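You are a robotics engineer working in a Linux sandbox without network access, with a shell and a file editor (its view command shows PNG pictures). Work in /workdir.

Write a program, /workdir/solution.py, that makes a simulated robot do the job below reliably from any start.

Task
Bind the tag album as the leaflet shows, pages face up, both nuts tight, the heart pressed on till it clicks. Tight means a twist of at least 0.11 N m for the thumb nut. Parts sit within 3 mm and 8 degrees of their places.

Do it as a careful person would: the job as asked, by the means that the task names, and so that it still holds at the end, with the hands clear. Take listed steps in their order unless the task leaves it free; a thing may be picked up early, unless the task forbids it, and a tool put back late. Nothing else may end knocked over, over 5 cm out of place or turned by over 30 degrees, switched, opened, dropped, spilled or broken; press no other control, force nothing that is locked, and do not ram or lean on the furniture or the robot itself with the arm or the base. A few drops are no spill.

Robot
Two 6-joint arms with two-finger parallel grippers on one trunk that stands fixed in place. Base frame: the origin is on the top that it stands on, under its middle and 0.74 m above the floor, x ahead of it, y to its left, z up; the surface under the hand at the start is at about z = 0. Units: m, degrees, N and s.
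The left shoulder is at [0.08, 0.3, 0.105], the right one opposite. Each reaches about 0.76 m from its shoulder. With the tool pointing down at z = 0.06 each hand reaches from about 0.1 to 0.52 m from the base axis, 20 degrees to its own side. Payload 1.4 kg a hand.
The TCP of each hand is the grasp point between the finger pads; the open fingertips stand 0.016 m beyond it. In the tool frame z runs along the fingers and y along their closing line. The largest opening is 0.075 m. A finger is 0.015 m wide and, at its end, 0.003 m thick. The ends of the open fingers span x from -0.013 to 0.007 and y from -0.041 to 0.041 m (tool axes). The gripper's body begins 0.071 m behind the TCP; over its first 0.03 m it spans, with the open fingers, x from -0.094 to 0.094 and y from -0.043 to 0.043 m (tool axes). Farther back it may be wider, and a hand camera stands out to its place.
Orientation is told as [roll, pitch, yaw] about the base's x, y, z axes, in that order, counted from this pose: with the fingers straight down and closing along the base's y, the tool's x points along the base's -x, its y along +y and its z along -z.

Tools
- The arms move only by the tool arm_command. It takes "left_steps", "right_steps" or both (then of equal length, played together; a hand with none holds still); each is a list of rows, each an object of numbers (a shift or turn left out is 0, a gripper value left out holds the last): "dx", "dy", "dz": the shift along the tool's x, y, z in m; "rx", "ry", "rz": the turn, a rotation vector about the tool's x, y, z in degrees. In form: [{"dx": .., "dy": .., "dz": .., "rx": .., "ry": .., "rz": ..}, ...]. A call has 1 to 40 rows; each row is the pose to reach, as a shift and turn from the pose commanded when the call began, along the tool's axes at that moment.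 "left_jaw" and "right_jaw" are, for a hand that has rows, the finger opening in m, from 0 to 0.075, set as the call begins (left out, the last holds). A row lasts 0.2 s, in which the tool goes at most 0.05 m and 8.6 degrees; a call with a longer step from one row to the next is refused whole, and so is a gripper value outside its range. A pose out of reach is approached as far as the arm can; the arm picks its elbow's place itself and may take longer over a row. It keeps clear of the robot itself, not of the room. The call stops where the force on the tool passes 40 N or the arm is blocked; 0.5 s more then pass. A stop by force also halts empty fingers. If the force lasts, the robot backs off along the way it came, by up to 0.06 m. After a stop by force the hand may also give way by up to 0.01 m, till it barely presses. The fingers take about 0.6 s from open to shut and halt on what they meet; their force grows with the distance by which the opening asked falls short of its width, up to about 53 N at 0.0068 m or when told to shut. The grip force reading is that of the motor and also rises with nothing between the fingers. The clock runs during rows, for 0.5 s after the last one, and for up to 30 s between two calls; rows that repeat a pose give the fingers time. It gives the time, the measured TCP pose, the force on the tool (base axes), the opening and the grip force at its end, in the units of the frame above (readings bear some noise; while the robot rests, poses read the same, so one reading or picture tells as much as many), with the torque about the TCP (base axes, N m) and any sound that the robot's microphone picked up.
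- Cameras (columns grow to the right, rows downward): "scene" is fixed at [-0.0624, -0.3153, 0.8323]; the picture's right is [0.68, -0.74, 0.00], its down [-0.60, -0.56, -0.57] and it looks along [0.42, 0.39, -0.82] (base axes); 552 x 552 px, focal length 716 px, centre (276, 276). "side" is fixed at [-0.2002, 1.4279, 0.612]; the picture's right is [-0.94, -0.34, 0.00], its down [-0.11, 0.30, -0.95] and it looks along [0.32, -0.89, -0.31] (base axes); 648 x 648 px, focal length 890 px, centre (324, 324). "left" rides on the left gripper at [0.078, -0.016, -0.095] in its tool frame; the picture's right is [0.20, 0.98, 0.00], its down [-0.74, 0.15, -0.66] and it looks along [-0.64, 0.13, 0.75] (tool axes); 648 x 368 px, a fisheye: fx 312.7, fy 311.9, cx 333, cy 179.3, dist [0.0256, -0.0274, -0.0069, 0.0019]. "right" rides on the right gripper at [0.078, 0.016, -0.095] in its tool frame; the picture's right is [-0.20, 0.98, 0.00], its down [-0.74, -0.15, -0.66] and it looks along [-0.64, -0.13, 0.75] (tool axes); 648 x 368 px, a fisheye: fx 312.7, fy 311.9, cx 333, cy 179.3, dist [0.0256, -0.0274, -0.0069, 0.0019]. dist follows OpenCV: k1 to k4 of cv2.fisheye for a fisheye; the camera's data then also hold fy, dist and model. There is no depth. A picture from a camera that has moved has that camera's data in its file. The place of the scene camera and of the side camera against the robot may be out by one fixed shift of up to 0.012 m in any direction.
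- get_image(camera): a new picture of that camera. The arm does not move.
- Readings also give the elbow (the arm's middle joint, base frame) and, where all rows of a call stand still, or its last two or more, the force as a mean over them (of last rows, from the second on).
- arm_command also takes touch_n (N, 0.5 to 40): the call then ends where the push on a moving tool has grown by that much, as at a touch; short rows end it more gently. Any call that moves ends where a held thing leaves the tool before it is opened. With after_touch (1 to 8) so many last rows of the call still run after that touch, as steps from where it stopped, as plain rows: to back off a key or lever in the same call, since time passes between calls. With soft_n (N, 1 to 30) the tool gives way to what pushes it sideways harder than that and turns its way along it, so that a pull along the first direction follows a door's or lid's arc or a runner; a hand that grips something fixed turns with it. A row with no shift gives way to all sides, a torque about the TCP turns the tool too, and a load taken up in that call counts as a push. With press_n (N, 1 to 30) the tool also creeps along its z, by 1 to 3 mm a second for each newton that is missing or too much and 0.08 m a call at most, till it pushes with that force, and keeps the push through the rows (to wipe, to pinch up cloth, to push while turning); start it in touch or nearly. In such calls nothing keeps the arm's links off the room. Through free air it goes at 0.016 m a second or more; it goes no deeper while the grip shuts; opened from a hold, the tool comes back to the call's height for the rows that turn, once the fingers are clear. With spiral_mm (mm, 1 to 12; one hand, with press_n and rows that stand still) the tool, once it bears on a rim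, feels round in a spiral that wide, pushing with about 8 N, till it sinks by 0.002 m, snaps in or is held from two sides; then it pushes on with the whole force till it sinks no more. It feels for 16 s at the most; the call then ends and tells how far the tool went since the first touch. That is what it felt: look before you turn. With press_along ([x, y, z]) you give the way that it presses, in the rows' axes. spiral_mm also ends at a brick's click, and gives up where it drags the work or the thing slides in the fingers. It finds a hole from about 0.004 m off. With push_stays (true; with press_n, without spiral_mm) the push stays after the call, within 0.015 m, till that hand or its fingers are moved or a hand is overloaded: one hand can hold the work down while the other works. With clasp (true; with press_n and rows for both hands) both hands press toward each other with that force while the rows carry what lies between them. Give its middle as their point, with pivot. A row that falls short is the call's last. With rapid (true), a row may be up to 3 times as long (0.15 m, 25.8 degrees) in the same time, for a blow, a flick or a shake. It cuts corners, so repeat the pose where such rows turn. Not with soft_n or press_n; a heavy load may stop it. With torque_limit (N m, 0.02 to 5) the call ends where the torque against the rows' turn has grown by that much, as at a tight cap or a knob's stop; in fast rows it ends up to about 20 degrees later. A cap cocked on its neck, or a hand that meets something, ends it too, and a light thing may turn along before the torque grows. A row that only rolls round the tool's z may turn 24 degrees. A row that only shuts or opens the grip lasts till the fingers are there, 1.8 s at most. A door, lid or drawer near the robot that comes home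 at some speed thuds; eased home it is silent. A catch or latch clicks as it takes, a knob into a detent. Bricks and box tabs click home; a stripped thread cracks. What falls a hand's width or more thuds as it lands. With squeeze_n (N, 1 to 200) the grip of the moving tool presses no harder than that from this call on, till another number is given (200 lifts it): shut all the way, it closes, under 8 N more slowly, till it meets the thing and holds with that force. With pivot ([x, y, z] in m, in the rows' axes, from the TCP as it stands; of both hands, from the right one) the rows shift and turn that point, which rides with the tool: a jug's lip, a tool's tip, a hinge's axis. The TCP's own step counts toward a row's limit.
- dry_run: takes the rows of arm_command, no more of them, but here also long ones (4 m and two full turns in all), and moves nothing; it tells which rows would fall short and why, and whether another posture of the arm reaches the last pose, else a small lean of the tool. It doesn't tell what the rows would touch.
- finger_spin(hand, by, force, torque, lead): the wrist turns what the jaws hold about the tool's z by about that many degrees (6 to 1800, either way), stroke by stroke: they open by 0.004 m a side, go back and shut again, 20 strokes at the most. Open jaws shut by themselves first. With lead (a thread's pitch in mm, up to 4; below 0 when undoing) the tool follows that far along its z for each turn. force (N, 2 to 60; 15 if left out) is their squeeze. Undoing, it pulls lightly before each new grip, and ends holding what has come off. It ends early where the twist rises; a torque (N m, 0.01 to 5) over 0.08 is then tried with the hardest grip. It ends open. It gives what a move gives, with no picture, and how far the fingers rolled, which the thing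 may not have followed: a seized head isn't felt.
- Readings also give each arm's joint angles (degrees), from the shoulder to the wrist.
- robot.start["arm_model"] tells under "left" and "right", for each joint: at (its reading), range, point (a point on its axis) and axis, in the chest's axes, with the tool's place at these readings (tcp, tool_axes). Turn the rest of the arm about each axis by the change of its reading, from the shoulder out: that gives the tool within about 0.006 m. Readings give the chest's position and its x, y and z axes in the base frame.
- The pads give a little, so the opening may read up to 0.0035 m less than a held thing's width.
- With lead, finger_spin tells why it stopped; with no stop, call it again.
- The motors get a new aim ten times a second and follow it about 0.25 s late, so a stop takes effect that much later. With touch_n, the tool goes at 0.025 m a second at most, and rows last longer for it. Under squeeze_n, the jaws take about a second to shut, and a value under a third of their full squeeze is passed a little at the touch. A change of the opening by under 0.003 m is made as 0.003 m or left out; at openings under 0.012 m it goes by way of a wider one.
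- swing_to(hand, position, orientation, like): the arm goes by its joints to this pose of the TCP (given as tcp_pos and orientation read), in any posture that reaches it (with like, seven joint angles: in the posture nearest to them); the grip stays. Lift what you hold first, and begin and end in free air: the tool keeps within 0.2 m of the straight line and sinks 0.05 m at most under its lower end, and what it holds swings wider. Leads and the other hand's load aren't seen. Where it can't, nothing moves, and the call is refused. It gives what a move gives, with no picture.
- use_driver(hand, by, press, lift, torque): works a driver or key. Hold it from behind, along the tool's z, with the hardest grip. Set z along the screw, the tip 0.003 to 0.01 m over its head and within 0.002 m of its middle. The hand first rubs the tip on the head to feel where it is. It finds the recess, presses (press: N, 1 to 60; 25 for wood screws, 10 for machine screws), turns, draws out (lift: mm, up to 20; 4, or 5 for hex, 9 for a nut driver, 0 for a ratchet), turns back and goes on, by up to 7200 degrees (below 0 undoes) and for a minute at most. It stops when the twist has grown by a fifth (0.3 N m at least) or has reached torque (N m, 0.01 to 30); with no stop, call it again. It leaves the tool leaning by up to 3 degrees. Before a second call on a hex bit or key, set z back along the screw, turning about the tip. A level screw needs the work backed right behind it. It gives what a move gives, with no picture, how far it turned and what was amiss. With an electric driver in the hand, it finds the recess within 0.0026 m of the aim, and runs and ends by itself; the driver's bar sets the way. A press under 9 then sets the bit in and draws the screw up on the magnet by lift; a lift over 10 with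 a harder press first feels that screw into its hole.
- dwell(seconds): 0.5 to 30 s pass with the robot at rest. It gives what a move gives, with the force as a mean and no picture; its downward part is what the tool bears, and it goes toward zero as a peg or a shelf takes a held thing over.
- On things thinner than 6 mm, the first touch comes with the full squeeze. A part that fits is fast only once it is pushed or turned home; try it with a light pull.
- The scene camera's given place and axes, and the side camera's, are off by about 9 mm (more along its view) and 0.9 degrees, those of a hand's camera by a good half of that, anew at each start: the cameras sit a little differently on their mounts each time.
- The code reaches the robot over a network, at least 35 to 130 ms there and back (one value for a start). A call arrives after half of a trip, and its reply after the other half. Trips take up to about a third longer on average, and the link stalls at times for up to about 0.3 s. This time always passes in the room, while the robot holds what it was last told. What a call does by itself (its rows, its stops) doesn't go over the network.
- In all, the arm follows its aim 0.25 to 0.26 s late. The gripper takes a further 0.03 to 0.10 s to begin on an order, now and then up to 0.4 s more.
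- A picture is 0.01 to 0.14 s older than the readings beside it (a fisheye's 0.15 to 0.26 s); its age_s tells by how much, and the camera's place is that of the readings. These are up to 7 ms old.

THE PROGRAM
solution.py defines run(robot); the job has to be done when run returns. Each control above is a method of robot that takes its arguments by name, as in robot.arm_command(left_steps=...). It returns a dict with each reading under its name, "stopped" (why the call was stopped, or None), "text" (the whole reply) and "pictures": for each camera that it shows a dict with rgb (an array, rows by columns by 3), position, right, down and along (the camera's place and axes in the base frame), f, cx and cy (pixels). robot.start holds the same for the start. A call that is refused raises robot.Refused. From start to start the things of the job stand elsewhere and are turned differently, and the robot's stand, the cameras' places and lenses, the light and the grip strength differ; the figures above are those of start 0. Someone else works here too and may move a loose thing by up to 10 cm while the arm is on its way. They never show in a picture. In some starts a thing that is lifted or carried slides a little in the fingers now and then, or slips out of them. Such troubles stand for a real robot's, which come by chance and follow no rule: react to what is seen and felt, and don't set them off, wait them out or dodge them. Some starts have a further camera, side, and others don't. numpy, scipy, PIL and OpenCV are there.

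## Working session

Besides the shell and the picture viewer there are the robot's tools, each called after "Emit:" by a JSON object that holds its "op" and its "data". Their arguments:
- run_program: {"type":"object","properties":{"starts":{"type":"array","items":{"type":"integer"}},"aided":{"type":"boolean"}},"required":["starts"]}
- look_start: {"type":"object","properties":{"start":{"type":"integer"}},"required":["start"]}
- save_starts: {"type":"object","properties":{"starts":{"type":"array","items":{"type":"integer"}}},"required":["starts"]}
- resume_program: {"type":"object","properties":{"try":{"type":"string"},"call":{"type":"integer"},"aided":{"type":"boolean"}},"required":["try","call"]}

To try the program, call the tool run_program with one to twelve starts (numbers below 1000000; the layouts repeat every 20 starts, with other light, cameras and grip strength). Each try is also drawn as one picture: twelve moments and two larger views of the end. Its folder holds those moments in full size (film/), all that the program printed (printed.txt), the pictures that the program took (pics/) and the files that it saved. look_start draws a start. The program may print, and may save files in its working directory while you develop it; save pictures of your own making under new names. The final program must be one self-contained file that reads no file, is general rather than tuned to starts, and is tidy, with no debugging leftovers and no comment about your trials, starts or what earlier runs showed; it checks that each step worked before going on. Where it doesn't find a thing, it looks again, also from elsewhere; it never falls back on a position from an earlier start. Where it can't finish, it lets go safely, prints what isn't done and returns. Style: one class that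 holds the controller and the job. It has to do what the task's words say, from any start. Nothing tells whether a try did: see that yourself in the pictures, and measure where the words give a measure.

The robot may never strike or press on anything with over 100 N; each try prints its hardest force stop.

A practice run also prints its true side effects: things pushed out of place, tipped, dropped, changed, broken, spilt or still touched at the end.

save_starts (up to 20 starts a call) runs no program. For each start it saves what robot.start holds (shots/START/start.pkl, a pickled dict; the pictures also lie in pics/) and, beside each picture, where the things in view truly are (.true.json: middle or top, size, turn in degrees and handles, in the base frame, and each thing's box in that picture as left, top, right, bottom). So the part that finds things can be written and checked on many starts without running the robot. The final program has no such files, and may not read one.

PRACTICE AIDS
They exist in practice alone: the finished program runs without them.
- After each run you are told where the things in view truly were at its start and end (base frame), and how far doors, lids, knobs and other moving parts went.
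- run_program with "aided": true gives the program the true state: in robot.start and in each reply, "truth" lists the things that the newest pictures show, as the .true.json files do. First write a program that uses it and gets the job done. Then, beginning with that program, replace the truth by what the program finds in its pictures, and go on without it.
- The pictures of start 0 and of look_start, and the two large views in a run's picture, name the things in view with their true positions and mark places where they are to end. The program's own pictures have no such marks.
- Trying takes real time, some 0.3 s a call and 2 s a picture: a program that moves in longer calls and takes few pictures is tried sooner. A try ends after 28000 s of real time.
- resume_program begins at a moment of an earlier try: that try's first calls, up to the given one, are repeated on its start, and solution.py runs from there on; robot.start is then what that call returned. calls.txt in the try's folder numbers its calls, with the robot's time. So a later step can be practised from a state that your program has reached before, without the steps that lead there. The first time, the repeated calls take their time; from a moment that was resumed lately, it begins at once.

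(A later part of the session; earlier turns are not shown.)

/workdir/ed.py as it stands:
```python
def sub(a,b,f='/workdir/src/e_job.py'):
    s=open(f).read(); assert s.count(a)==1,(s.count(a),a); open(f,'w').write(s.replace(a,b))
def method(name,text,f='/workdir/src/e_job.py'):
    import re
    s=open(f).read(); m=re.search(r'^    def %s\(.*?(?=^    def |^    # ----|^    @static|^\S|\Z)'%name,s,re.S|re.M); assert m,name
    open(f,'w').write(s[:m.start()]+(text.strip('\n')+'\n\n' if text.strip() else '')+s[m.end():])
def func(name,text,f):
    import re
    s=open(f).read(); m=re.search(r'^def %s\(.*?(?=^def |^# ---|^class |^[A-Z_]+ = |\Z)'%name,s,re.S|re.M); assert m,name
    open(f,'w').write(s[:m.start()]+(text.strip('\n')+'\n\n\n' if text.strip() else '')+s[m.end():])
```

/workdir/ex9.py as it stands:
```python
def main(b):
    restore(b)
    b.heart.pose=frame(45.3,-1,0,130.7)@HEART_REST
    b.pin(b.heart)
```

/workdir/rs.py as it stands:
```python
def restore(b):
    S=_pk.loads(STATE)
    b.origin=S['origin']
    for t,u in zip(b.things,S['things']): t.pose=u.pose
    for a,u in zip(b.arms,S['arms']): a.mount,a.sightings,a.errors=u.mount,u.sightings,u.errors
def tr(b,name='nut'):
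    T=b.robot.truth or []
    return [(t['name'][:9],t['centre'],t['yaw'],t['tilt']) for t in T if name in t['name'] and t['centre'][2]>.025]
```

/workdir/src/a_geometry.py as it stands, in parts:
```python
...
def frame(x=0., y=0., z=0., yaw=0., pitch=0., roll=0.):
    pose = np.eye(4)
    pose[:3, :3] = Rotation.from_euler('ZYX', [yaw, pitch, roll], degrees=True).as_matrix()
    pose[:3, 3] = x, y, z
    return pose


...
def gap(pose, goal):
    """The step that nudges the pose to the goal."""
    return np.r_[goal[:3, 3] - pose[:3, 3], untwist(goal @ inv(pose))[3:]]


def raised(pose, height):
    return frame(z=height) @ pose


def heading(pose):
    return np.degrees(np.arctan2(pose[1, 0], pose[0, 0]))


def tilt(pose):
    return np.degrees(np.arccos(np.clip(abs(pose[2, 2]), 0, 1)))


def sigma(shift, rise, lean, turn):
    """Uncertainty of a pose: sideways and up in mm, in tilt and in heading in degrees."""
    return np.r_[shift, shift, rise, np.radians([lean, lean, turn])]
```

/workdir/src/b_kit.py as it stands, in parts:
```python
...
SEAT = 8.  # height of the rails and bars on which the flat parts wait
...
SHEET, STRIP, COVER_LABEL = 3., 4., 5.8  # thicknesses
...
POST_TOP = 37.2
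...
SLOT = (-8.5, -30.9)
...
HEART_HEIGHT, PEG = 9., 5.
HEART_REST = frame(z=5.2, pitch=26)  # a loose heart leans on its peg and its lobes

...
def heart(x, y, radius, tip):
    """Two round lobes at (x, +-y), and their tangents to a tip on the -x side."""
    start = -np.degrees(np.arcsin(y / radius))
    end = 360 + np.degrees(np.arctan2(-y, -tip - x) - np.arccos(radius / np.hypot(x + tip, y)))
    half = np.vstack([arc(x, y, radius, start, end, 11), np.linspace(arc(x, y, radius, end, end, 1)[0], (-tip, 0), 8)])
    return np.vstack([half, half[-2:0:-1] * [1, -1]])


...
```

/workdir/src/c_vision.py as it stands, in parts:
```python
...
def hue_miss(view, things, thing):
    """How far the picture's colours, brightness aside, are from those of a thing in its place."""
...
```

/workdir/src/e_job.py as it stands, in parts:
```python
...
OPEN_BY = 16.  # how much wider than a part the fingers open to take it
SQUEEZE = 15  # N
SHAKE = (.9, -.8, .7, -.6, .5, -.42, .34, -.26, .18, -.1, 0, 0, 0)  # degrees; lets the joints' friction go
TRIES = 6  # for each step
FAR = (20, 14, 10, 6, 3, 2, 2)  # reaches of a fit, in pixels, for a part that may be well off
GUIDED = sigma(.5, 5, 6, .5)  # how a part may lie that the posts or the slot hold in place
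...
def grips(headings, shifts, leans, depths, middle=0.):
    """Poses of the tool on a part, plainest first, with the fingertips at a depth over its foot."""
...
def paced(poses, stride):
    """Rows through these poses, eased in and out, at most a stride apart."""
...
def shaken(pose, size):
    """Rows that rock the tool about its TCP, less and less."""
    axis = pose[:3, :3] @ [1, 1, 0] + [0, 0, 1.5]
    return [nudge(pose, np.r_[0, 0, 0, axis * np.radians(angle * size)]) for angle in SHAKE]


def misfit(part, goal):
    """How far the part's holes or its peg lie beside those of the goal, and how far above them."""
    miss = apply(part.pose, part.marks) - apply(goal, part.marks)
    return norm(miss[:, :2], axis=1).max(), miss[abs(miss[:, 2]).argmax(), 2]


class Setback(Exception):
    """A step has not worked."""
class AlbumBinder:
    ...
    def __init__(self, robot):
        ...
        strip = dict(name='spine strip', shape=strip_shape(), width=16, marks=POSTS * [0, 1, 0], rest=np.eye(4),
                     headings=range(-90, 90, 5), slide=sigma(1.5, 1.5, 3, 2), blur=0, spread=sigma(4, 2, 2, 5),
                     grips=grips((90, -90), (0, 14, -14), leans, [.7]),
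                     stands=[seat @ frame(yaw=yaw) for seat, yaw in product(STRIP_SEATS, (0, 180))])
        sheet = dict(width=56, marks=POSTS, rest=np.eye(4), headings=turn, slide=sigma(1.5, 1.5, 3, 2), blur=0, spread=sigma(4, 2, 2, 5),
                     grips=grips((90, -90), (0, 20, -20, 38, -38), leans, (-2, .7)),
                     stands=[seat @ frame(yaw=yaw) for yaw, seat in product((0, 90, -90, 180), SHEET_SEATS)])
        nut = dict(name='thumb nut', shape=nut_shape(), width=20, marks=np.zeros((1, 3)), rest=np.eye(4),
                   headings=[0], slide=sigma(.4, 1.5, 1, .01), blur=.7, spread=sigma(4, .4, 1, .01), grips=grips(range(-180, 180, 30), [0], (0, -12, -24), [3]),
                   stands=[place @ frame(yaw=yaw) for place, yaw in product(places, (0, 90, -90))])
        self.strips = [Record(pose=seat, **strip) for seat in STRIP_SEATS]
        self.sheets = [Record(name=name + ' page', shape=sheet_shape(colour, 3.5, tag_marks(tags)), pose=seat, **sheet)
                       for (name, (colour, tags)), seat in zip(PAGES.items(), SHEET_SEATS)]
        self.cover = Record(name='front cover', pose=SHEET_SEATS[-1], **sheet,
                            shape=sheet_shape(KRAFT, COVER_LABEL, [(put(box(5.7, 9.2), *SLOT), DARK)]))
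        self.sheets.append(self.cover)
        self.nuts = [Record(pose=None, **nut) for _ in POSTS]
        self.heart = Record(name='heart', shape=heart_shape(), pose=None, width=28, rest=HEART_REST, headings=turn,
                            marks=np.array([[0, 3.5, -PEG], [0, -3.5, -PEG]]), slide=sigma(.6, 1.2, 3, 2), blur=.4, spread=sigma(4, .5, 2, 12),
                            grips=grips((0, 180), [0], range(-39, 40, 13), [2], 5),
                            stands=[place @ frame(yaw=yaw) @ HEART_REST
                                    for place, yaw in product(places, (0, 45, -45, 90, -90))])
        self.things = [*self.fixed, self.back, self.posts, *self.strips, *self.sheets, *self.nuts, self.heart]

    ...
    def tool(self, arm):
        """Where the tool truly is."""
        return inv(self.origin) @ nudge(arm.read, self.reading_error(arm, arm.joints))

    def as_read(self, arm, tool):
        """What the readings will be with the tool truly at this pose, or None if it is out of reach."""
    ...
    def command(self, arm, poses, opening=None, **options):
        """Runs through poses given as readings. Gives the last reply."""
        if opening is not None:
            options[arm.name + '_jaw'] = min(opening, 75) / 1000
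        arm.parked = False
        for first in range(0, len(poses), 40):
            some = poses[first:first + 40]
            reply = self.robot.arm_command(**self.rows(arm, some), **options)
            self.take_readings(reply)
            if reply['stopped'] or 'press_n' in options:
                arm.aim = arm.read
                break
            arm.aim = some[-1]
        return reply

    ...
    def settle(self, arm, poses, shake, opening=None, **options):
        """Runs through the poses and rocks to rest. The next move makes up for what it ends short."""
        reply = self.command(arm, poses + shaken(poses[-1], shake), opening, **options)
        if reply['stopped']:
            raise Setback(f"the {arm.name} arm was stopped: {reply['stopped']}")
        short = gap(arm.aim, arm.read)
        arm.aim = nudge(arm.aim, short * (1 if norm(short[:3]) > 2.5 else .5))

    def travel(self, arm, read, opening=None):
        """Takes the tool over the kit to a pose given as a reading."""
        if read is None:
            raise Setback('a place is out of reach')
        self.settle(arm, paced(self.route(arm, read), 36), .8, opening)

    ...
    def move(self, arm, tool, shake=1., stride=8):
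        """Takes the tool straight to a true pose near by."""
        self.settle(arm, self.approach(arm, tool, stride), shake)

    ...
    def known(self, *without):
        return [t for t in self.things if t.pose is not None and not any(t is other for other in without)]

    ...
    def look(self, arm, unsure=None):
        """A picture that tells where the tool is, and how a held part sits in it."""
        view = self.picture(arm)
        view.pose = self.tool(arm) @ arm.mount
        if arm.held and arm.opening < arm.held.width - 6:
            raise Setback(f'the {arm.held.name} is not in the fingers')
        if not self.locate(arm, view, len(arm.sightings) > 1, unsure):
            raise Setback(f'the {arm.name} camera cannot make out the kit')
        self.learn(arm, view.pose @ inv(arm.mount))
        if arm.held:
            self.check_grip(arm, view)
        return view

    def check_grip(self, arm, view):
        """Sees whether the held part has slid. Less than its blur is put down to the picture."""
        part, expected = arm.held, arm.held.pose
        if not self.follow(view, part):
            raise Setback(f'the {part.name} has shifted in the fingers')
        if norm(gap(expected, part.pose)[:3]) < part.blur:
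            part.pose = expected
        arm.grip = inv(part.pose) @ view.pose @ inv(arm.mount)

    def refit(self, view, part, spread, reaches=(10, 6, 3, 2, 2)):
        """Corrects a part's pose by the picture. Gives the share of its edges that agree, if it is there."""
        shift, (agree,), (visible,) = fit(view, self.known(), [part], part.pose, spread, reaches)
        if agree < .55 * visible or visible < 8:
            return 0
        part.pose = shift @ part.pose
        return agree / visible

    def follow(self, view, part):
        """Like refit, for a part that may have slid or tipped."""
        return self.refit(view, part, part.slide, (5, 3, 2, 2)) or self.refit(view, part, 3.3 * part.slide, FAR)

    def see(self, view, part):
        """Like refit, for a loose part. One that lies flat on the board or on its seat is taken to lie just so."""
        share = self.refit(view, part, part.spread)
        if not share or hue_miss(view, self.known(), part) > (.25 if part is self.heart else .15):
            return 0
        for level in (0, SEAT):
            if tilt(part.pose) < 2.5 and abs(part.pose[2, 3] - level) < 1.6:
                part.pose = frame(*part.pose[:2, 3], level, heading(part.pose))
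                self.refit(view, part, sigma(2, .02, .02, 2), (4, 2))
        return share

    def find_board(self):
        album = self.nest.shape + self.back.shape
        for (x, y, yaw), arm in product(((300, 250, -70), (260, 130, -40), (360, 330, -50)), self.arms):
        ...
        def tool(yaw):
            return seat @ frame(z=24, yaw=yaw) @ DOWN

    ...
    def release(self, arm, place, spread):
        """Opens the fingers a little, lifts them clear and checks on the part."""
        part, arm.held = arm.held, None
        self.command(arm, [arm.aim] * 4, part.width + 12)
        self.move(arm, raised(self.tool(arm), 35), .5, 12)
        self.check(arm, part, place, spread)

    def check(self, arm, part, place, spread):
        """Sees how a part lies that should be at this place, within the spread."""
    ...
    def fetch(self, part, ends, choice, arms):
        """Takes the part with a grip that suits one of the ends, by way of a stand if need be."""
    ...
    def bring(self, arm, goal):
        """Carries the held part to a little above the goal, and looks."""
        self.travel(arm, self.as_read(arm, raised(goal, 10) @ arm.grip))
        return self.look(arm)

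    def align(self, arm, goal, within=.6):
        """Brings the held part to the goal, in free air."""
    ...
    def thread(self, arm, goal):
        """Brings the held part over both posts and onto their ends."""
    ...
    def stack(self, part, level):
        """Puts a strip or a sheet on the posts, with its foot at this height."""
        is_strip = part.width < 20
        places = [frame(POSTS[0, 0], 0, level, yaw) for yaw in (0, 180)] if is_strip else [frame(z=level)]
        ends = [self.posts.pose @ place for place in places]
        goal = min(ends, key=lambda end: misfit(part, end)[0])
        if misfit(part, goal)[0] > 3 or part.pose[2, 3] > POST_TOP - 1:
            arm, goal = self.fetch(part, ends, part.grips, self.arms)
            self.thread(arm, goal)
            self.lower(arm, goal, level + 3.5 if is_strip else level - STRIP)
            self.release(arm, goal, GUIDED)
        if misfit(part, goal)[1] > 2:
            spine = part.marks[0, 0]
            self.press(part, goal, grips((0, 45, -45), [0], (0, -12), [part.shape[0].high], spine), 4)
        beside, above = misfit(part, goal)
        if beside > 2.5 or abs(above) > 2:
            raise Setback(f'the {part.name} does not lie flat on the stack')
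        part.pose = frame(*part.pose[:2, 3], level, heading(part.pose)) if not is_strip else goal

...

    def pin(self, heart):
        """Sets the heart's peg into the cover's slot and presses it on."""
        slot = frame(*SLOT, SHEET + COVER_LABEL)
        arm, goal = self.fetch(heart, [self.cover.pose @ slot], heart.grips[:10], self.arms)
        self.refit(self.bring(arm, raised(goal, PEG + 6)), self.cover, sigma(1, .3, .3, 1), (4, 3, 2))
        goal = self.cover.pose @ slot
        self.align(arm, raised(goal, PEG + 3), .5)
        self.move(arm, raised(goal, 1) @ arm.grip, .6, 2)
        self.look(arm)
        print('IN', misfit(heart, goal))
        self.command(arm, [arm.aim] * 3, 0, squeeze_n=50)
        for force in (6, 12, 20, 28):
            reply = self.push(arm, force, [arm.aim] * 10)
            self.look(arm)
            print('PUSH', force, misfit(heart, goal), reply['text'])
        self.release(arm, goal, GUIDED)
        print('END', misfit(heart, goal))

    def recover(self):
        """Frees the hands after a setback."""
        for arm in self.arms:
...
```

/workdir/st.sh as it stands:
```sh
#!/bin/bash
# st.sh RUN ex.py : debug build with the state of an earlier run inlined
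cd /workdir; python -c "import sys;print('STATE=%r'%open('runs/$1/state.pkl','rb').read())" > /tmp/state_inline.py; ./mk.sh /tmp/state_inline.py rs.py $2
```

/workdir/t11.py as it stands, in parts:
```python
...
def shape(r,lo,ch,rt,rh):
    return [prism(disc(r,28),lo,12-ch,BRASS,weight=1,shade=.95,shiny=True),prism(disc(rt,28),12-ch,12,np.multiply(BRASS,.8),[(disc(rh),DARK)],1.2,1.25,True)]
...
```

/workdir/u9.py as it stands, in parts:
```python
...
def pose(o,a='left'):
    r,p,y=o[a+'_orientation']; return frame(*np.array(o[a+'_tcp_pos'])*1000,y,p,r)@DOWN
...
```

```bash
cd /workdir; python - <<'E'
from ed import *
sub("HEART_REST = frame(z=5.2, pitch=26)","HEART_REST = frame(z=5.3, pitch=26)",'src/b_kit.py')
method('push','''
    def push(self, arm, force):
        """Presses straight down, ever harder, till it clicks or up to this force. Lets up, and tells if it clicked."""
        start = arm.aim
        for depth in np.arange(3, 6 + 2 * force, 3):
            reply = self.command(arm, shaken(raised(start, -depth), .4))
            clicked = 'snap' in reply['text'] or 'click' in reply['text']
            if clicked or reply['stopped'] or reply[arm.name + '_force'][2] > force:
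                break
        print('PUSH', depth, reply[arm.name + '_force'], clicked)
        self.command(arm, paced([arm.aim, start], 6))
        return clicked
''')
sub("if reply['stopped'] or 'press_n' in options:","if reply['stopped']:")
method('check_grip','''
    def check_grip(self, arm, view):
        """Sees whether the held part has slid. A small part's distance from the camera tells little."""
        part, expected = arm.held, arm.held.pose
        if not self.follow(view, part):
            raise Setback(f'the {part.name} has shifted in the fingers')
        slid, ray = gap(expected, part.pose), expected[:3, 3] - view.pose[:3, 3]
        if norm(np.cross(slid[:3], ray)) / norm(ray) + 12 * norm(slid[3:]) < part.blur:
            part.pose = expected
        arm.grip = inv(part.pose) @ view.pose @ inv(arm.mount)
''')
sub("slide=sigma(.6, 1.2, 3, 2), blur=.4,","slide=sigma(.6, 1.2, 3, 2), blur=1,")
sub("slide=sigma(.4, 1.5, 1, .01), blur=.7,","slide=sigma(.4, 1.5, 1, .01), blur=.8,")
method('see','''
    def see(self, view, part):
        """Like refit, for a loose part. One that rests on the board or on a seat is taken to lie just so."""
        share = self.refit(view, part, part.spread)
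        if not share or hue_miss(view, self.known(), part) > (.25 if part is self.heart else .15):
            return 0
        ground_plan = part.pose @ inv(part.rest)
        for level in (0, SEAT):
            if tilt(ground_plan) < 3 and abs(ground_plan[2, 3] - level) < 1.6:
                part.pose = frame(*ground_plan[:2, 3], level, heading(ground_plan)) @ part.rest
                self.refit(view, part, sigma(2, .02, .02, 2), (4, 2))
        return share
''')
method('press','''
    def press(self, part, goal, place, force):
        """Presses with the shut fingers on a place of a part that is almost home. Tells if it clicked."""
        touches = grips((0, 45, -45, 90, -90), [place[1]], (0, -12, -24), [place[2]], place[0])
        way = self.way(part, goal, [goal], touches, 0, self.arms)
        if way is None:
            raise Setback(f'the {part.name} is out of reach')
        arm, touch, _ = way
        over = raised(goal @ touch, max(0, misfit(part, goal)[1]) + 2)
        self.travel(arm, self.as_read(arm, raised(over, 15)), 0)
        self.look(arm, part)
        self.move(arm, over)
        clicked = self.push(arm, force)
        self.move(arm, raised(goal @ touch, 38), .5)
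        self.command(arm, [arm.aim] * 3, 45)
        self.check(arm, part, goal, GUIDED)
        return clicked
''')
sub("""            spine = part.marks[0, 0]
            self.press(part, goal, grips((0, 45, -45), [0], (0, -12), [part.shape[0].high], spine), 4)
""","""            self.press(part, goal, (part.marks[0, 0], 0, part.shape[0].high), 6)
""")
method('pin','''
    def pin(self, heart):
        """Sets the heart's peg into the cover's slot and presses it on."""
        slot = frame(*SLOT, SHEET + COVER_LABEL)
        goal, clicked = self.cover.pose @ slot, False
        if misfit(heart, goal)[0] > 3 or misfit(heart, goal)[1] > PEG - 1.5:
            arm, _ = self.fetch(heart, [goal], heart.grips[:10], self.arms)
            self.refit(self.bring(arm, raised(goal, PEG + 6)), self.cover, sigma(1, .3, .3, 1), (4, 3, 2))
            goal = self.cover.pose @ slot
            self.insert(arm, goal, PEG + 3, 7, PEG - 1.6)
            self.command(arm, [arm.aim] * 3, 0, squeeze_n=55)
            clicked = self.push(arm, PRESS)
            self.release(arm, goal, GUIDED)
        if not clicked:
            clicked = self.press(heart, goal, (0, 0, HEART_HEIGHT), PRESS)
        beside, above = misfit(heart, goal)
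        print('END', beside, above, clicked)
        if beside > 2.5 or above > (2 if clicked else .5):
            raise Setback('the heart is not home in its slot')
''')
method('thread','''
    def insert(self, arm, hover, drop, enough):
        """Aligns the held part in the air and lowers it, till it has gone down far enough to be in."""
        for _ in range(4):
            self.align(arm, hover)
            self.move(arm, raised(hover, -drop) @ arm.grip, .6, 2)
            self.look(arm)
            if misfit(arm.held, hover)[1] < -enough:
                return
            self.move(arm, raised(self.tool(arm), 10), .5)
        raise Setback(f'the {arm.held.name} does not go into its place')
''')
sub("self.insert(arm, goal, PEG + 3, 7, PEG - 1.6)","self.insert(arm, raised(goal, PEG + 3), 8, 4.6)")
sub("""            self.thread(arm, goal)
""","""            hover = raised(goal, POST_TOP + 2.5 - level)
            self.bring(arm, hover)
            self.insert(arm, hover, 8, 5)
""")
sub("SQUEEZE = 15  # N\n","SQUEEZE = 15  # N\nPRESS = 30  # N, at the most, on the heart\n")
E
./st.sh 026_start0 ex9.py
```

```text
1390 solution.py
```

Emit:
{"op": "resume_program", "data": {"try": "026_start0", "call": 557, "aided": true}}

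```text
start 0: the program ran to its end; ended at 1547 s after 58 calls; force stops 0; side effects: none; picture: runs/030_start0/film.png
truly, at the start (base frame, m): spine strip middle [0.307, -0.045, 0.021], turned 0.0 degrees; album page middle [0.377, 0.27, 0.022], turned -90.0 degrees; spine strip middle [0.307, -0.091, 0.021], turned 0.0 degrees; album page middle [0.277, 0.27, 0.022], turned -90.0 degrees; spine strip middle [0.307, -0.137, 0.021], turned 0.0 degrees; album page middle [0.472, 0.27, 0.022], turned -90.0 degrees; spine strip middle [0.307, -0.183, 0.021], turned 0.0 degrees; album front cover middle [0.467, -0.125, 0.023], turned -90.0 degrees; thumb nut middle [0.415, -0.004, 0.017], turned -146.0 degrees; thumb nut middle [0.505, 0.083, 0.017], turned 89.0 degrees; heart brad middle [0.417, 0.07, 0.018], turned 41.0 degrees; folded teal t-shirt middle [0.332, -0.334, 0.03], turned -89.0 degrees; folded teal t-shirt middle [0.338, -0.329, 0.01], turned -91.0 degrees; yellow t-shirt middle [0.364, 0.483, 0.037], its own corners (two of the hem, then the upper outer ends) [[0.378, 0.434, 0.005], [0.318, 0.452, 0.006], [0.277, 0.481, 0.005], [0.377, 0.518, 0.006]], the middle of its top edge [0.318, 0.465, 0.051], 18% lying open; t-shirt basket middle [0.352, 0.48, 0.033], turned 0.0 degrees; album kit board middle [0.372, 0.07, 0.01], turned -90.0 degrees
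truly, at the end (base frame, m): album page middle [0.338, 0.07, 0.021], turned -90.0 degrees; album page middle [0.337, 0.07, 0.028], turned -90.0 degrees; album page middle [0.337, 0.07, 0.035], turned -90.0 degrees; album front cover middle [0.337, 0.07, 0.043], turned -90.0 degrees; thumb nut middle [0.356, 0.03, 0.047], turned 179.0 degrees; thumb nut middle [0.356, 0.11, 0.047], turned -106.0 degrees; heart brad middle [0.329, 0.039, 0.049], turned -90.0 degrees; album back cover middle [0.337, 0.07, 0.029], turned -90.0 degrees; album kit board middle [0.372, 0.07, 0.01], turned -90.0 degrees; folded teal t-shirt middle [0.332, -0.334, 0.03], turned -89.0 degrees; folded teal t-shirt middle [0.338, -0.329, 0.01], turned -91.0 degrees; album leaflet middle [0.638, 0.053, 0.133], turned -91.0 degrees; yellow t-shirt middle [0.364, 0.483, 0.037], its own corners (two of the hem, then the upper outer ends) [[0.378, 0.434, 0.005], [0.318, 0.452, 0.006], [0.277, 0.481, 0.005], [0.377, 0.518, 0.006]], the middle of its top edge [0.318, 0.465, 0.051], 18% lying open; t-shirt basket middle [0.352, 0.48, 0.033], turned 0.0 degrees
.34 -0.2  -0.29]
  held: opening 27.0 grip [ 2.74 -0.03 19.27] [179.79  13.24  -0.15]
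  look 24 left True tcp [55.15 92.84 55.13] err [ 1.35 -0.07  0.21] [-0.05 -0.12 -0.  ]
    refit heart share 0.94 vis 30 [46.79 83.71  5.14] [44.69 25.92  0.3 ] vs [ 0.42 -0.68 -0.06]
TAKE 26 heart left grip [-1.14  0.   19.69] [  0. -26.   0.]
  look 29 left True tcp [51.94 88.59 49.61] err [-0.19 -0.2   0.55] [ 0.02 -0.13 -0.13]
    refit heart share 0.87 vis 26 [47.13 84.04  4.79] [45.   26.19 -0.08] vs [ 0.75 -0.34 -0.42]
    refit heart share 0.87 vis 26 [46.87 83.64  5.52] [45.11 26.    0.03] vs [ 0.49 -0.74  0.32]
  look 31 left True tcp [52.89 89.02 24.4 ] err [0.45 0.36 0.  ] [0.07 0.07 0.2 ]
    refit heart share 0.77 vis 26 [47.05 83.88  5.25] [44.62 25.76 -0.41] vs [ 0.65 -0.5   0.05]
    refit heart share 0.77 vis 26 [47.03 83.85  5.33] [45.16 26.    0.16] vs [ 0.65 -0.54  0.13]
  look 33 left True tcp [52.18 89.02 23.06] err [-0.35 -0.39 -0.23] [-0.04 -0.08 -0.1 ]
    refit heart share 0.71 vis 26 [47.2  83.84  5.26] [44.56 26.07 -0.21] vs [ 0.82 -0.53  0.05]
    refit heart share 0.71 vis 26 [47.12 83.82  5.33] [44.87 26.    0.1 ] vs [ 0.75 -0.56  0.13]
    refit heart share 0.99 vis 17 [47.13 84.57 28.11] [45.64 26.04  0.02] vs [-0.26  0.2  -0.09]
  look 36 left True tcp [52.48 89.6  45.98] err [-0.    0.63  0.13] [-0.03  0.07  0.09]
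  held: opening 27.0 grip [-1.32 -0.01 19.41] [  0.06 -25.77   0.03]
    refit heart share 0.86 vis 16 [-42.26 -31.65  57.  ] [-0.4  -0.02  0.68] vs [ 0.74 -0.67  0.  ]
  look 38 left True tcp [-43.54 -31.8   76.1 ] err [ 0.53 -1.09 -0.47] [-0.02  0.02  0.04]
    refit front cover share 0.78 vis 90 [-35.28   0.09  28.01] [-1.11 -0.08 -0.03] vs [-0.29 -0.91  0.51]
    refit heart share 0.96 vis 13 [-44.86 -30.53  43.71] [-0.48 -0.24 -0.25] vs [ 1.14 -0.52 -0.29]
  look 40 left True tcp [-46.17 -30.82  63.04] err [-0.09  0.09  0.01] [-0.08  0.01 -0.17]
    refit heart share 0.91 vis 15 [-43.33 -30.6   38.27] [-0.17  0.11 -0.14] vs [0.68 0.4  0.27]
  look 42 left True tcp [-44.73 -30.83  57.55] err [-0.47 -0.44  0.1 ] [-0.   -0.06 -0.  ]
   [54 arm_command] None | left joints allow a turn about the tool's z of: [170.0, -70.0] / heard: snap
PUSH 33 [-4.7, 2.6, 14.3] True
  look 58 left True tcp [-44.16 -30.38  93.8 ] err [-0.23  0.41 -0.26] [-0.   -0.01 -0.07]
    refit heart share 0.81 vis 23 [-44.33 -30.87  37.86] [-1.06 -0.22 -1.54] vs [-1.34  0.18  1.86]
END 0.3750664621936347 1.1407386745164203 True
cpu 7.306658797 t 1546.7
```

```bash
cd /workdir; cat runs/030_start0/printed.txt | cut -c1-200 | tail -32
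```

```text
    refit heart share 0.84 vis 31 [45.75 -0.93  5.26] [131.55  26.     0.03] vs [ 0.17 -0.27  0.06]
    refit heart share 0.93 vis 16 [44.56 -0.67 26.94] [131.61  23.41  -0.09] vs [ 0.03 -0.08  0.78]
  look 19 left True tcp [37.17  7.32 43.35] err [ 0.05 -0.07  0.33] [ 0.34 -0.2  -0.29]
  held: opening 27.0 grip [ 2.74 -0.03 19.27] [179.79  13.24  -0.15]
  look 24 left True tcp [55.15 92.84 55.13] err [ 1.35 -0.07  0.21] [-0.05 -0.12 -0.  ]
    refit heart share 0.94 vis 30 [46.79 83.71  5.14] [44.69 25.92  0.3 ] vs [ 0.42 -0.68 -0.06]
TAKE 26 heart left grip [-1.14  0.   19.69] [  0. -26.   0.]
  look 29 left True tcp [51.94 88.59 49.61] err [-0.19 -0.2   0.55] [ 0.02 -0.13 -0.13]
    refit heart share 0.87 vis 26 [47.13 84.04  4.79] [45.   26.19 -0.08] vs [ 0.75 -0.34 -0.42]
    refit heart share 0.87 vis 26 [46.87 83.64  5.52] [45.11 26.    0.03] vs [ 0.49 -0.74  0.32]
  look 31 left True tcp [52.89 89.02 24.4 ] err [0.45 0.36 0.  ] [0.07 0.07 0.2 ]
    refit heart share 0.77 vis 26 [47.05 83.88  5.25] [44.62 25.76 -0.41] vs [ 0.65 -0.5   0.05]
    refit heart share 0.77 vis 26 [47.03 83.85  5.33] [45.16 26.    0.16] vs [ 0.65 -0.54  0.13]
  look 33 left True tcp [52.18 89.02 23.06] err [-0.35 -0.39 -0.23] [-0.04 -0.08 -0.1 ]
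    refit heart share 0.71 vis 26 [47.2  83.84  5.26] [44.56 26.07 -0.21] vs [ 0.82 -0.53  0.05]
    refit heart share 0.71 vis 26 [47.12 83.82  5.33] [44.87 26.    0.1 ] vs [ 0.75 -0.56  0.13]
    refit heart share 0.99 vis 17 [47.13 84.57 28.11] [45.64 26.04  0.02] vs [-0.26  0.2  -0.09]
  look 36 left True tcp [52.48 89.6  45.98] err [-0.    0.63  0.13] [-0.03  0.07  0.09]
  held: opening 27.0 grip [-1.32 -0.01 19.41] [  0.06 -25.77   0.03]
    refit heart share 0.86 vis 16 [-42.26 -31.65  57.  ] [-0.4  -0.02  0.68] vs [ 0.74 -0.67  0.  ]
  look 38 left True tcp [-43.54 -31.8   76.1 ] err [ 0.53 -1.09 -0.47] [-0.02  0.02  0.04]
    refit front cover share 0.78 vis 90 [-35.28   0.09  28.01] [-1.11 -0.08 -0.03] vs [-0.29 -0.91  0.51]
    refit heart share 0.96 vis 13 [-44.86 -30.53  43.71] [-0.48 -0.24 -0.25] vs [ 1.14 -0.52 -0.29]
  look 40 left True tcp [-46.17 -30.82  63.04] err [-0.09  0.09  0.01] [-0.08  0.01 -0.17]
    refit heart share 0.91 vis 15 [-43.33 -30.6   38.27] [-0.17  0.11 -0.14] vs [0.68 0.4  0.27]
  look 42 left True tcp [-44.73 -30.83  57.55] err [-0.47 -0.44  0.1 ] [-0.   -0.06 -0.  ]
   [54 arm_command] None | left joints allow a turn about the tool's z of: [170.0, -70.0] / heard: snap
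PUSH 33 [-4.7, 2.6, 14.3] True
  look 58 left True tcp [-44.16 -30.38  93.8 ] err [-0.23  0.41 -0.26] [-0.   -0.01 -0.07]
    refit heart share 0.81 vis 23 [-44.33 -30.87  37.86] [-1.06 -0.22 -1.54] vs [-1.34  0.18  1.86]
END 0.3750664621936347 1.1407386745164203 True
cpu 7.306658797 t 1546.7
```

```bash
cd /workdir; ls; ls src; wc -l src/*; cat mk.sh st.sh; cat src/a_geometry.py src/b_kit.py
```

```text
__pycache__
al.py
ba.py
ba2.py
ba3.py
cal.pkl
dbg.py
devlib.py
ed.py
ex1.py
ex2.py
ex3.py
ex4.py
ex5.py
ex6.py
ex7.py
ex8.py
ex9.py
fing.pkl
fing2.pkl
g.json
kin.py
lib.py
mk.sh
mont.py
pics
rs.py
runs
shots
show.py
show2.py
solution.py
src
src_v1
st.sh
start0
t1.py
t10.py
t11.py
t12.py
t2.py
t3.py
t4.py
t5.py
t6.py
t7.py
t8.py
t9.py
tk.py
u1.py
u10.py
u11.py
u12.py
u2.py
u3.py
u4.py
u5.py
u6.py
u7.py
u8.py
u9.py
v
vis0.py
a_geometry.py
b_kit.py
c_vision.py
d_arm.py
e_job.py
f_run.py
   71 src/a_geometry.py
  122 src/b_kit.py
  344 src/c_vision.py
   68 src/d_arm.py
  711 src/e_job.py
    4 src/f_run.py
 1320 total
#!/bin/bash
# mk.sh [extra]: builds solution.py
cd /workdir
if [ -z "$1" ]; then cat src/[a-z]_*.py > solution.py; else cat src/[a-z]_*.py dbg.py "$@" > solution.py; fi
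python -m py_compile solution.py && wc -l solution.py
#!/bin/bash
# st.sh RUN ex.py : debug build with the state of an earlier run inlined
cd /workdir; python -c "import sys;print('STATE=%r'%open('runs/$1/state.pkl','rb').read())" > /tmp/state_inline.py; ./mk.sh /tmp/state_inline.py rs.py $2
"""Binds the tag album.

Lengths are in mm. Poses are 4 x 4 matrices in the kit board's frame, whose
origin is the middle of its top, unless a name says otherwise. Every picture of
a hand camera is matched with a drawn model of the kit. That tells where the
hand truly is, where the parts lie and how a held part sits in the fingers.
"""
from itertools import groupby, product
from types import SimpleNamespace as Record

import cv2
import numpy as np
from numpy.linalg import inv, norm
from scipy.spatial.transform import Rotation

# ------------------------------------------------------------------ geometry

DOWN = np.diag([-1., 1., -1., 1.])  # the tool with its fingers straight down


def twist(step):
    """The pose that has this shift and rotation vector."""
    pose = np.eye(4)
    pose[:3, :3] = cv2.Rodrigues(np.array(step[3:], float))[0]
    pose[:3, 3] = step[:3]
    return pose


def untwist(pose):
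    return np.r_[pose[:3, 3], Rotation.from_matrix(pose[:3, :3]).as_rotvec()]


def frame(x=0., y=0., z=0., yaw=0., pitch=0., roll=0.):
    pose = np.eye(4)
    pose[:3, :3] = Rotation.from_euler('ZYX', [yaw, pitch, roll], degrees=True).as_matrix()
    pose[:3, 3] = x, y, z
    return pose


def apply(pose, points):
    return np.asarray(points) @ pose[:3, :3].T + pose[:3, 3]


def nudge(pose, step):
    """The pose shifted and turned about its own origin, along the outer axes."""
    moved = twist(step) @ pose
    moved[:3, 3] = pose[:3, 3] + step[:3]
    return moved


def gap(pose, goal):
    """The step that nudges the pose to the goal."""
    return np.r_[goal[:3, 3] - pose[:3, 3], untwist(goal @ inv(pose))[3:]]


def raised(pose, height):
    return frame(z=height) @ pose


def heading(pose):
    return np.degrees(np.arctan2(pose[1, 0], pose[0, 0]))


def tilt(pose):
    return np.degrees(np.arccos(np.clip(abs(pose[2, 2]), 0, 1)))


def sigma(shift, rise, lean, turn):
    """Uncertainty of a pose: sideways and up in mm, in tilt and in heading in degrees."""
    return np.r_[shift, shift, rise, np.radians([lean, lean, turn])]


# ------------------------------------------------------------------- the kit

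GREY, DESK, WOOD, KRAFT = (175, 177, 173), (190, 165, 120), (180, 140, 100), (165, 128, 88)
CREAM, WHITE, DARK, BRASS = (228, 228, 218), (222, 225, 228), (45, 42, 42), (150, 112, 28)
ROSE, NAVY, LEAF, RED = (165, 65, 95), (58, 72, 122), (70, 128, 92), (165, 50, 65)
PAGES = dict(  # colour and tags, in the leaflet's order
    green=((80, 148, 102), (('heart', ROSE), ('disc', NAVY), ('card', LEAF))),
    blue=((75, 118, 185), (('heart', LEAF), ('disc', ROSE), ('card', NAVY))),
    pink=((232, 165, 188), (('card', NAVY), ('heart', LEAF), ('disc', ROSE))))
NEST = frame(-35)
SEAT = 8.  # height of the rails and bars on which the flat parts wait
STRIP_SEATS = [frame(-65, -115 - 46 * k, SEAT, 90) for k in range(4)]
SHEET_SEATS = [frame(x, y, SEAT) for x, y in ((5, 200), (-95, 200), (100, 200), (95, -195))]
SHEET, STRIP, COVER_LABEL = 3., 4., 5.8  # thicknesses
POSTS = np.array([[19., 40., 0.], [19., -40., 0.]])
POST_TOP = 37.2
STACK_TOP = 30.5  # where the nuts bear on the front cover
SLOT = (-8.5, -30.9)
NUT_HEIGHT = 12.
HEART_HEIGHT, PEG = 9., 5.
HEART_REST = frame(z=5.3, pitch=26)  # a loose heart leans on its peg and its lobes


def line(start, end, count):
    return np.linspace(start, end, count, endpoint=False)


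def arc(x, y, radius, start, end, count):
    angle = np.radians(line(start, end, count))
    return np.c_[x + radius * np.cos(angle), y + radius * np.sin(angle)]


def lift(outline, z):
    return np.c_[outline, np.full(len(outline), z)]


def put(outline, x, y, yaw=0):
    return apply(frame(x, y, 0, yaw), lift(outline, 0))[:, :2]


def disc(radius, count=16):
    return arc(0, 0, radius, 0, 360, count)


def box(length, width, corner=0, step=3.2):
    sides = []
    for k, (a, b) in enumerate([(length / 2, width / 2), (width / 2, length / 2)] * 2):
        side = line((a, corner - b), (a, b - corner), max(2, round(2 * (b - corner) / step)))
        if corner:
            side = np.vstack([side, arc(a - corner, b - corner, corner, 0, 90, 3)])
        sides.append(put(side, 0, 0, 90 * k))
    return np.vstack(sides)


def heart(x, y, radius, tip):
    """Two round lobes at (x, +-y), and their tangents to a tip on the -x side."""
    start = -np.degrees(np.arcsin(y / radius))
    end = 360 + np.degrees(np.arctan2(-y, -tip - x) - np.arccos(radius / np.hypot(x + tip, y)))
    half = np.vstack([arc(x, y, radius, start, end, 11), np.linspace(arc(x, y, radius, end, end, 1)[0], (-tip, 0), 8)])
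    return np.vstack([half, half[-2:0:-1] * [1, -1]])


def prism(outline, low, high, colour, marks=(), weight=.7, shade=.62, shiny=False):
    """An upright prism with flat marks on its top. The weight says how far its edges are trusted."""
    return Record(outline=outline, low=low, high=high, colour=np.array(colour, float),
                  marks=marks, weight=weight, shade=shade, shiny=shiny)


def holes(x):
    return [(put(disc(3.5), x, y), DARK) for y in POSTS[:, 1]]


def sheet_shape(colour, label_height, marks, pierced=True):
    return [prism(box(56, 112, 3), 0, SHEET, colour, holes(POSTS[0, 0]) if pierced else (), .5),
            prism(put(box(33, 100), -8.5, 0), SHEET, SHEET + label_height, CREAM, marks)]


def tag_marks(tags):
    outlines = dict(disc=disc(13.55, 28), card=box(24.1, 28.15, 5.8), heart=heart(5, 7.27, 7.53, 12.6))
    return [(put(outlines[kind], -8.45, y, yaw), colour)
            for (kind, colour), y, yaw in zip(tags, (32, 0, -32), (-6, 1, 8))]


def board_shape():
    return [prism(box(300, 560, step=8), -11, 0, GREY, weight=.5)]


def fittings_shape():
    rails = [put(box(7.8, 170), x, -184) for x in (-33, -97)]
    bars = [put(box(39.3, 10), seat[0, 3] - 2, seat[1, 3] + y) for seat, y in product(SHEET_SEATS, (24, -24))]
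    socket = prism(put(box(20.5, 24), 90, 0), 0, 8.4, WOOD, [(put(box(6.2, 9.6), 90, 0), DARK)], .5)
    return [prism(outline, 0, SEAT, WOOD, weight=.5) for outline in rails + bars] + [socket]


def nest_shape():
    ends = [put(box(73.1, 7.8), 0, y) for y in (60.55, -60.55)]
    sides = [put(box(7.8, 22.5), x, y) for x, y in product((32.65, -32.65), (45.4, -45.4))]
    return [prism(wall, 0, 5.8, WOOD, weight=.5) for wall in ends + sides]


def posts_shape():
    """In short lengths, so that the parts on them are drawn in between."""
    levels = np.linspace(SHEET, POST_TOP - 1.8, 12)
    lengths = [(2.92, low, high) for low, high in zip(levels, levels[1:])] + [(2.35, POST_TOP - .5, POST_TOP - .2)]
    return [prism(put(disc(radius, 20), x, y), low, high, BRASS, shade=.9)
            for (x, y, _), (radius, low, high) in product(POSTS, lengths)]


def strip_shape():
    return [prism(box(16.15, 112, 3), 0, STRIP, WHITE, holes(0))]


def nut_shape():
    return [prism(disc(10, 28), 3, NUT_HEIGHT - .6, BRASS, weight=1, shade=.95, shiny=True),
            prism(disc(9, 28), NUT_HEIGHT - .6, NUT_HEIGHT, np.multiply(BRASS, .8), [(disc(3.07), DARK)], 1.2, 1.25, True)]


def heart_shape():
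    return [prism(box(4, 7), -PEG, 0, np.multiply(RED, .6), weight=0),
            prism(heart(4.9, 6.94, 7.23, 12), 0, HEART_HEIGHT, RED, weight=1, shiny=True)]
```

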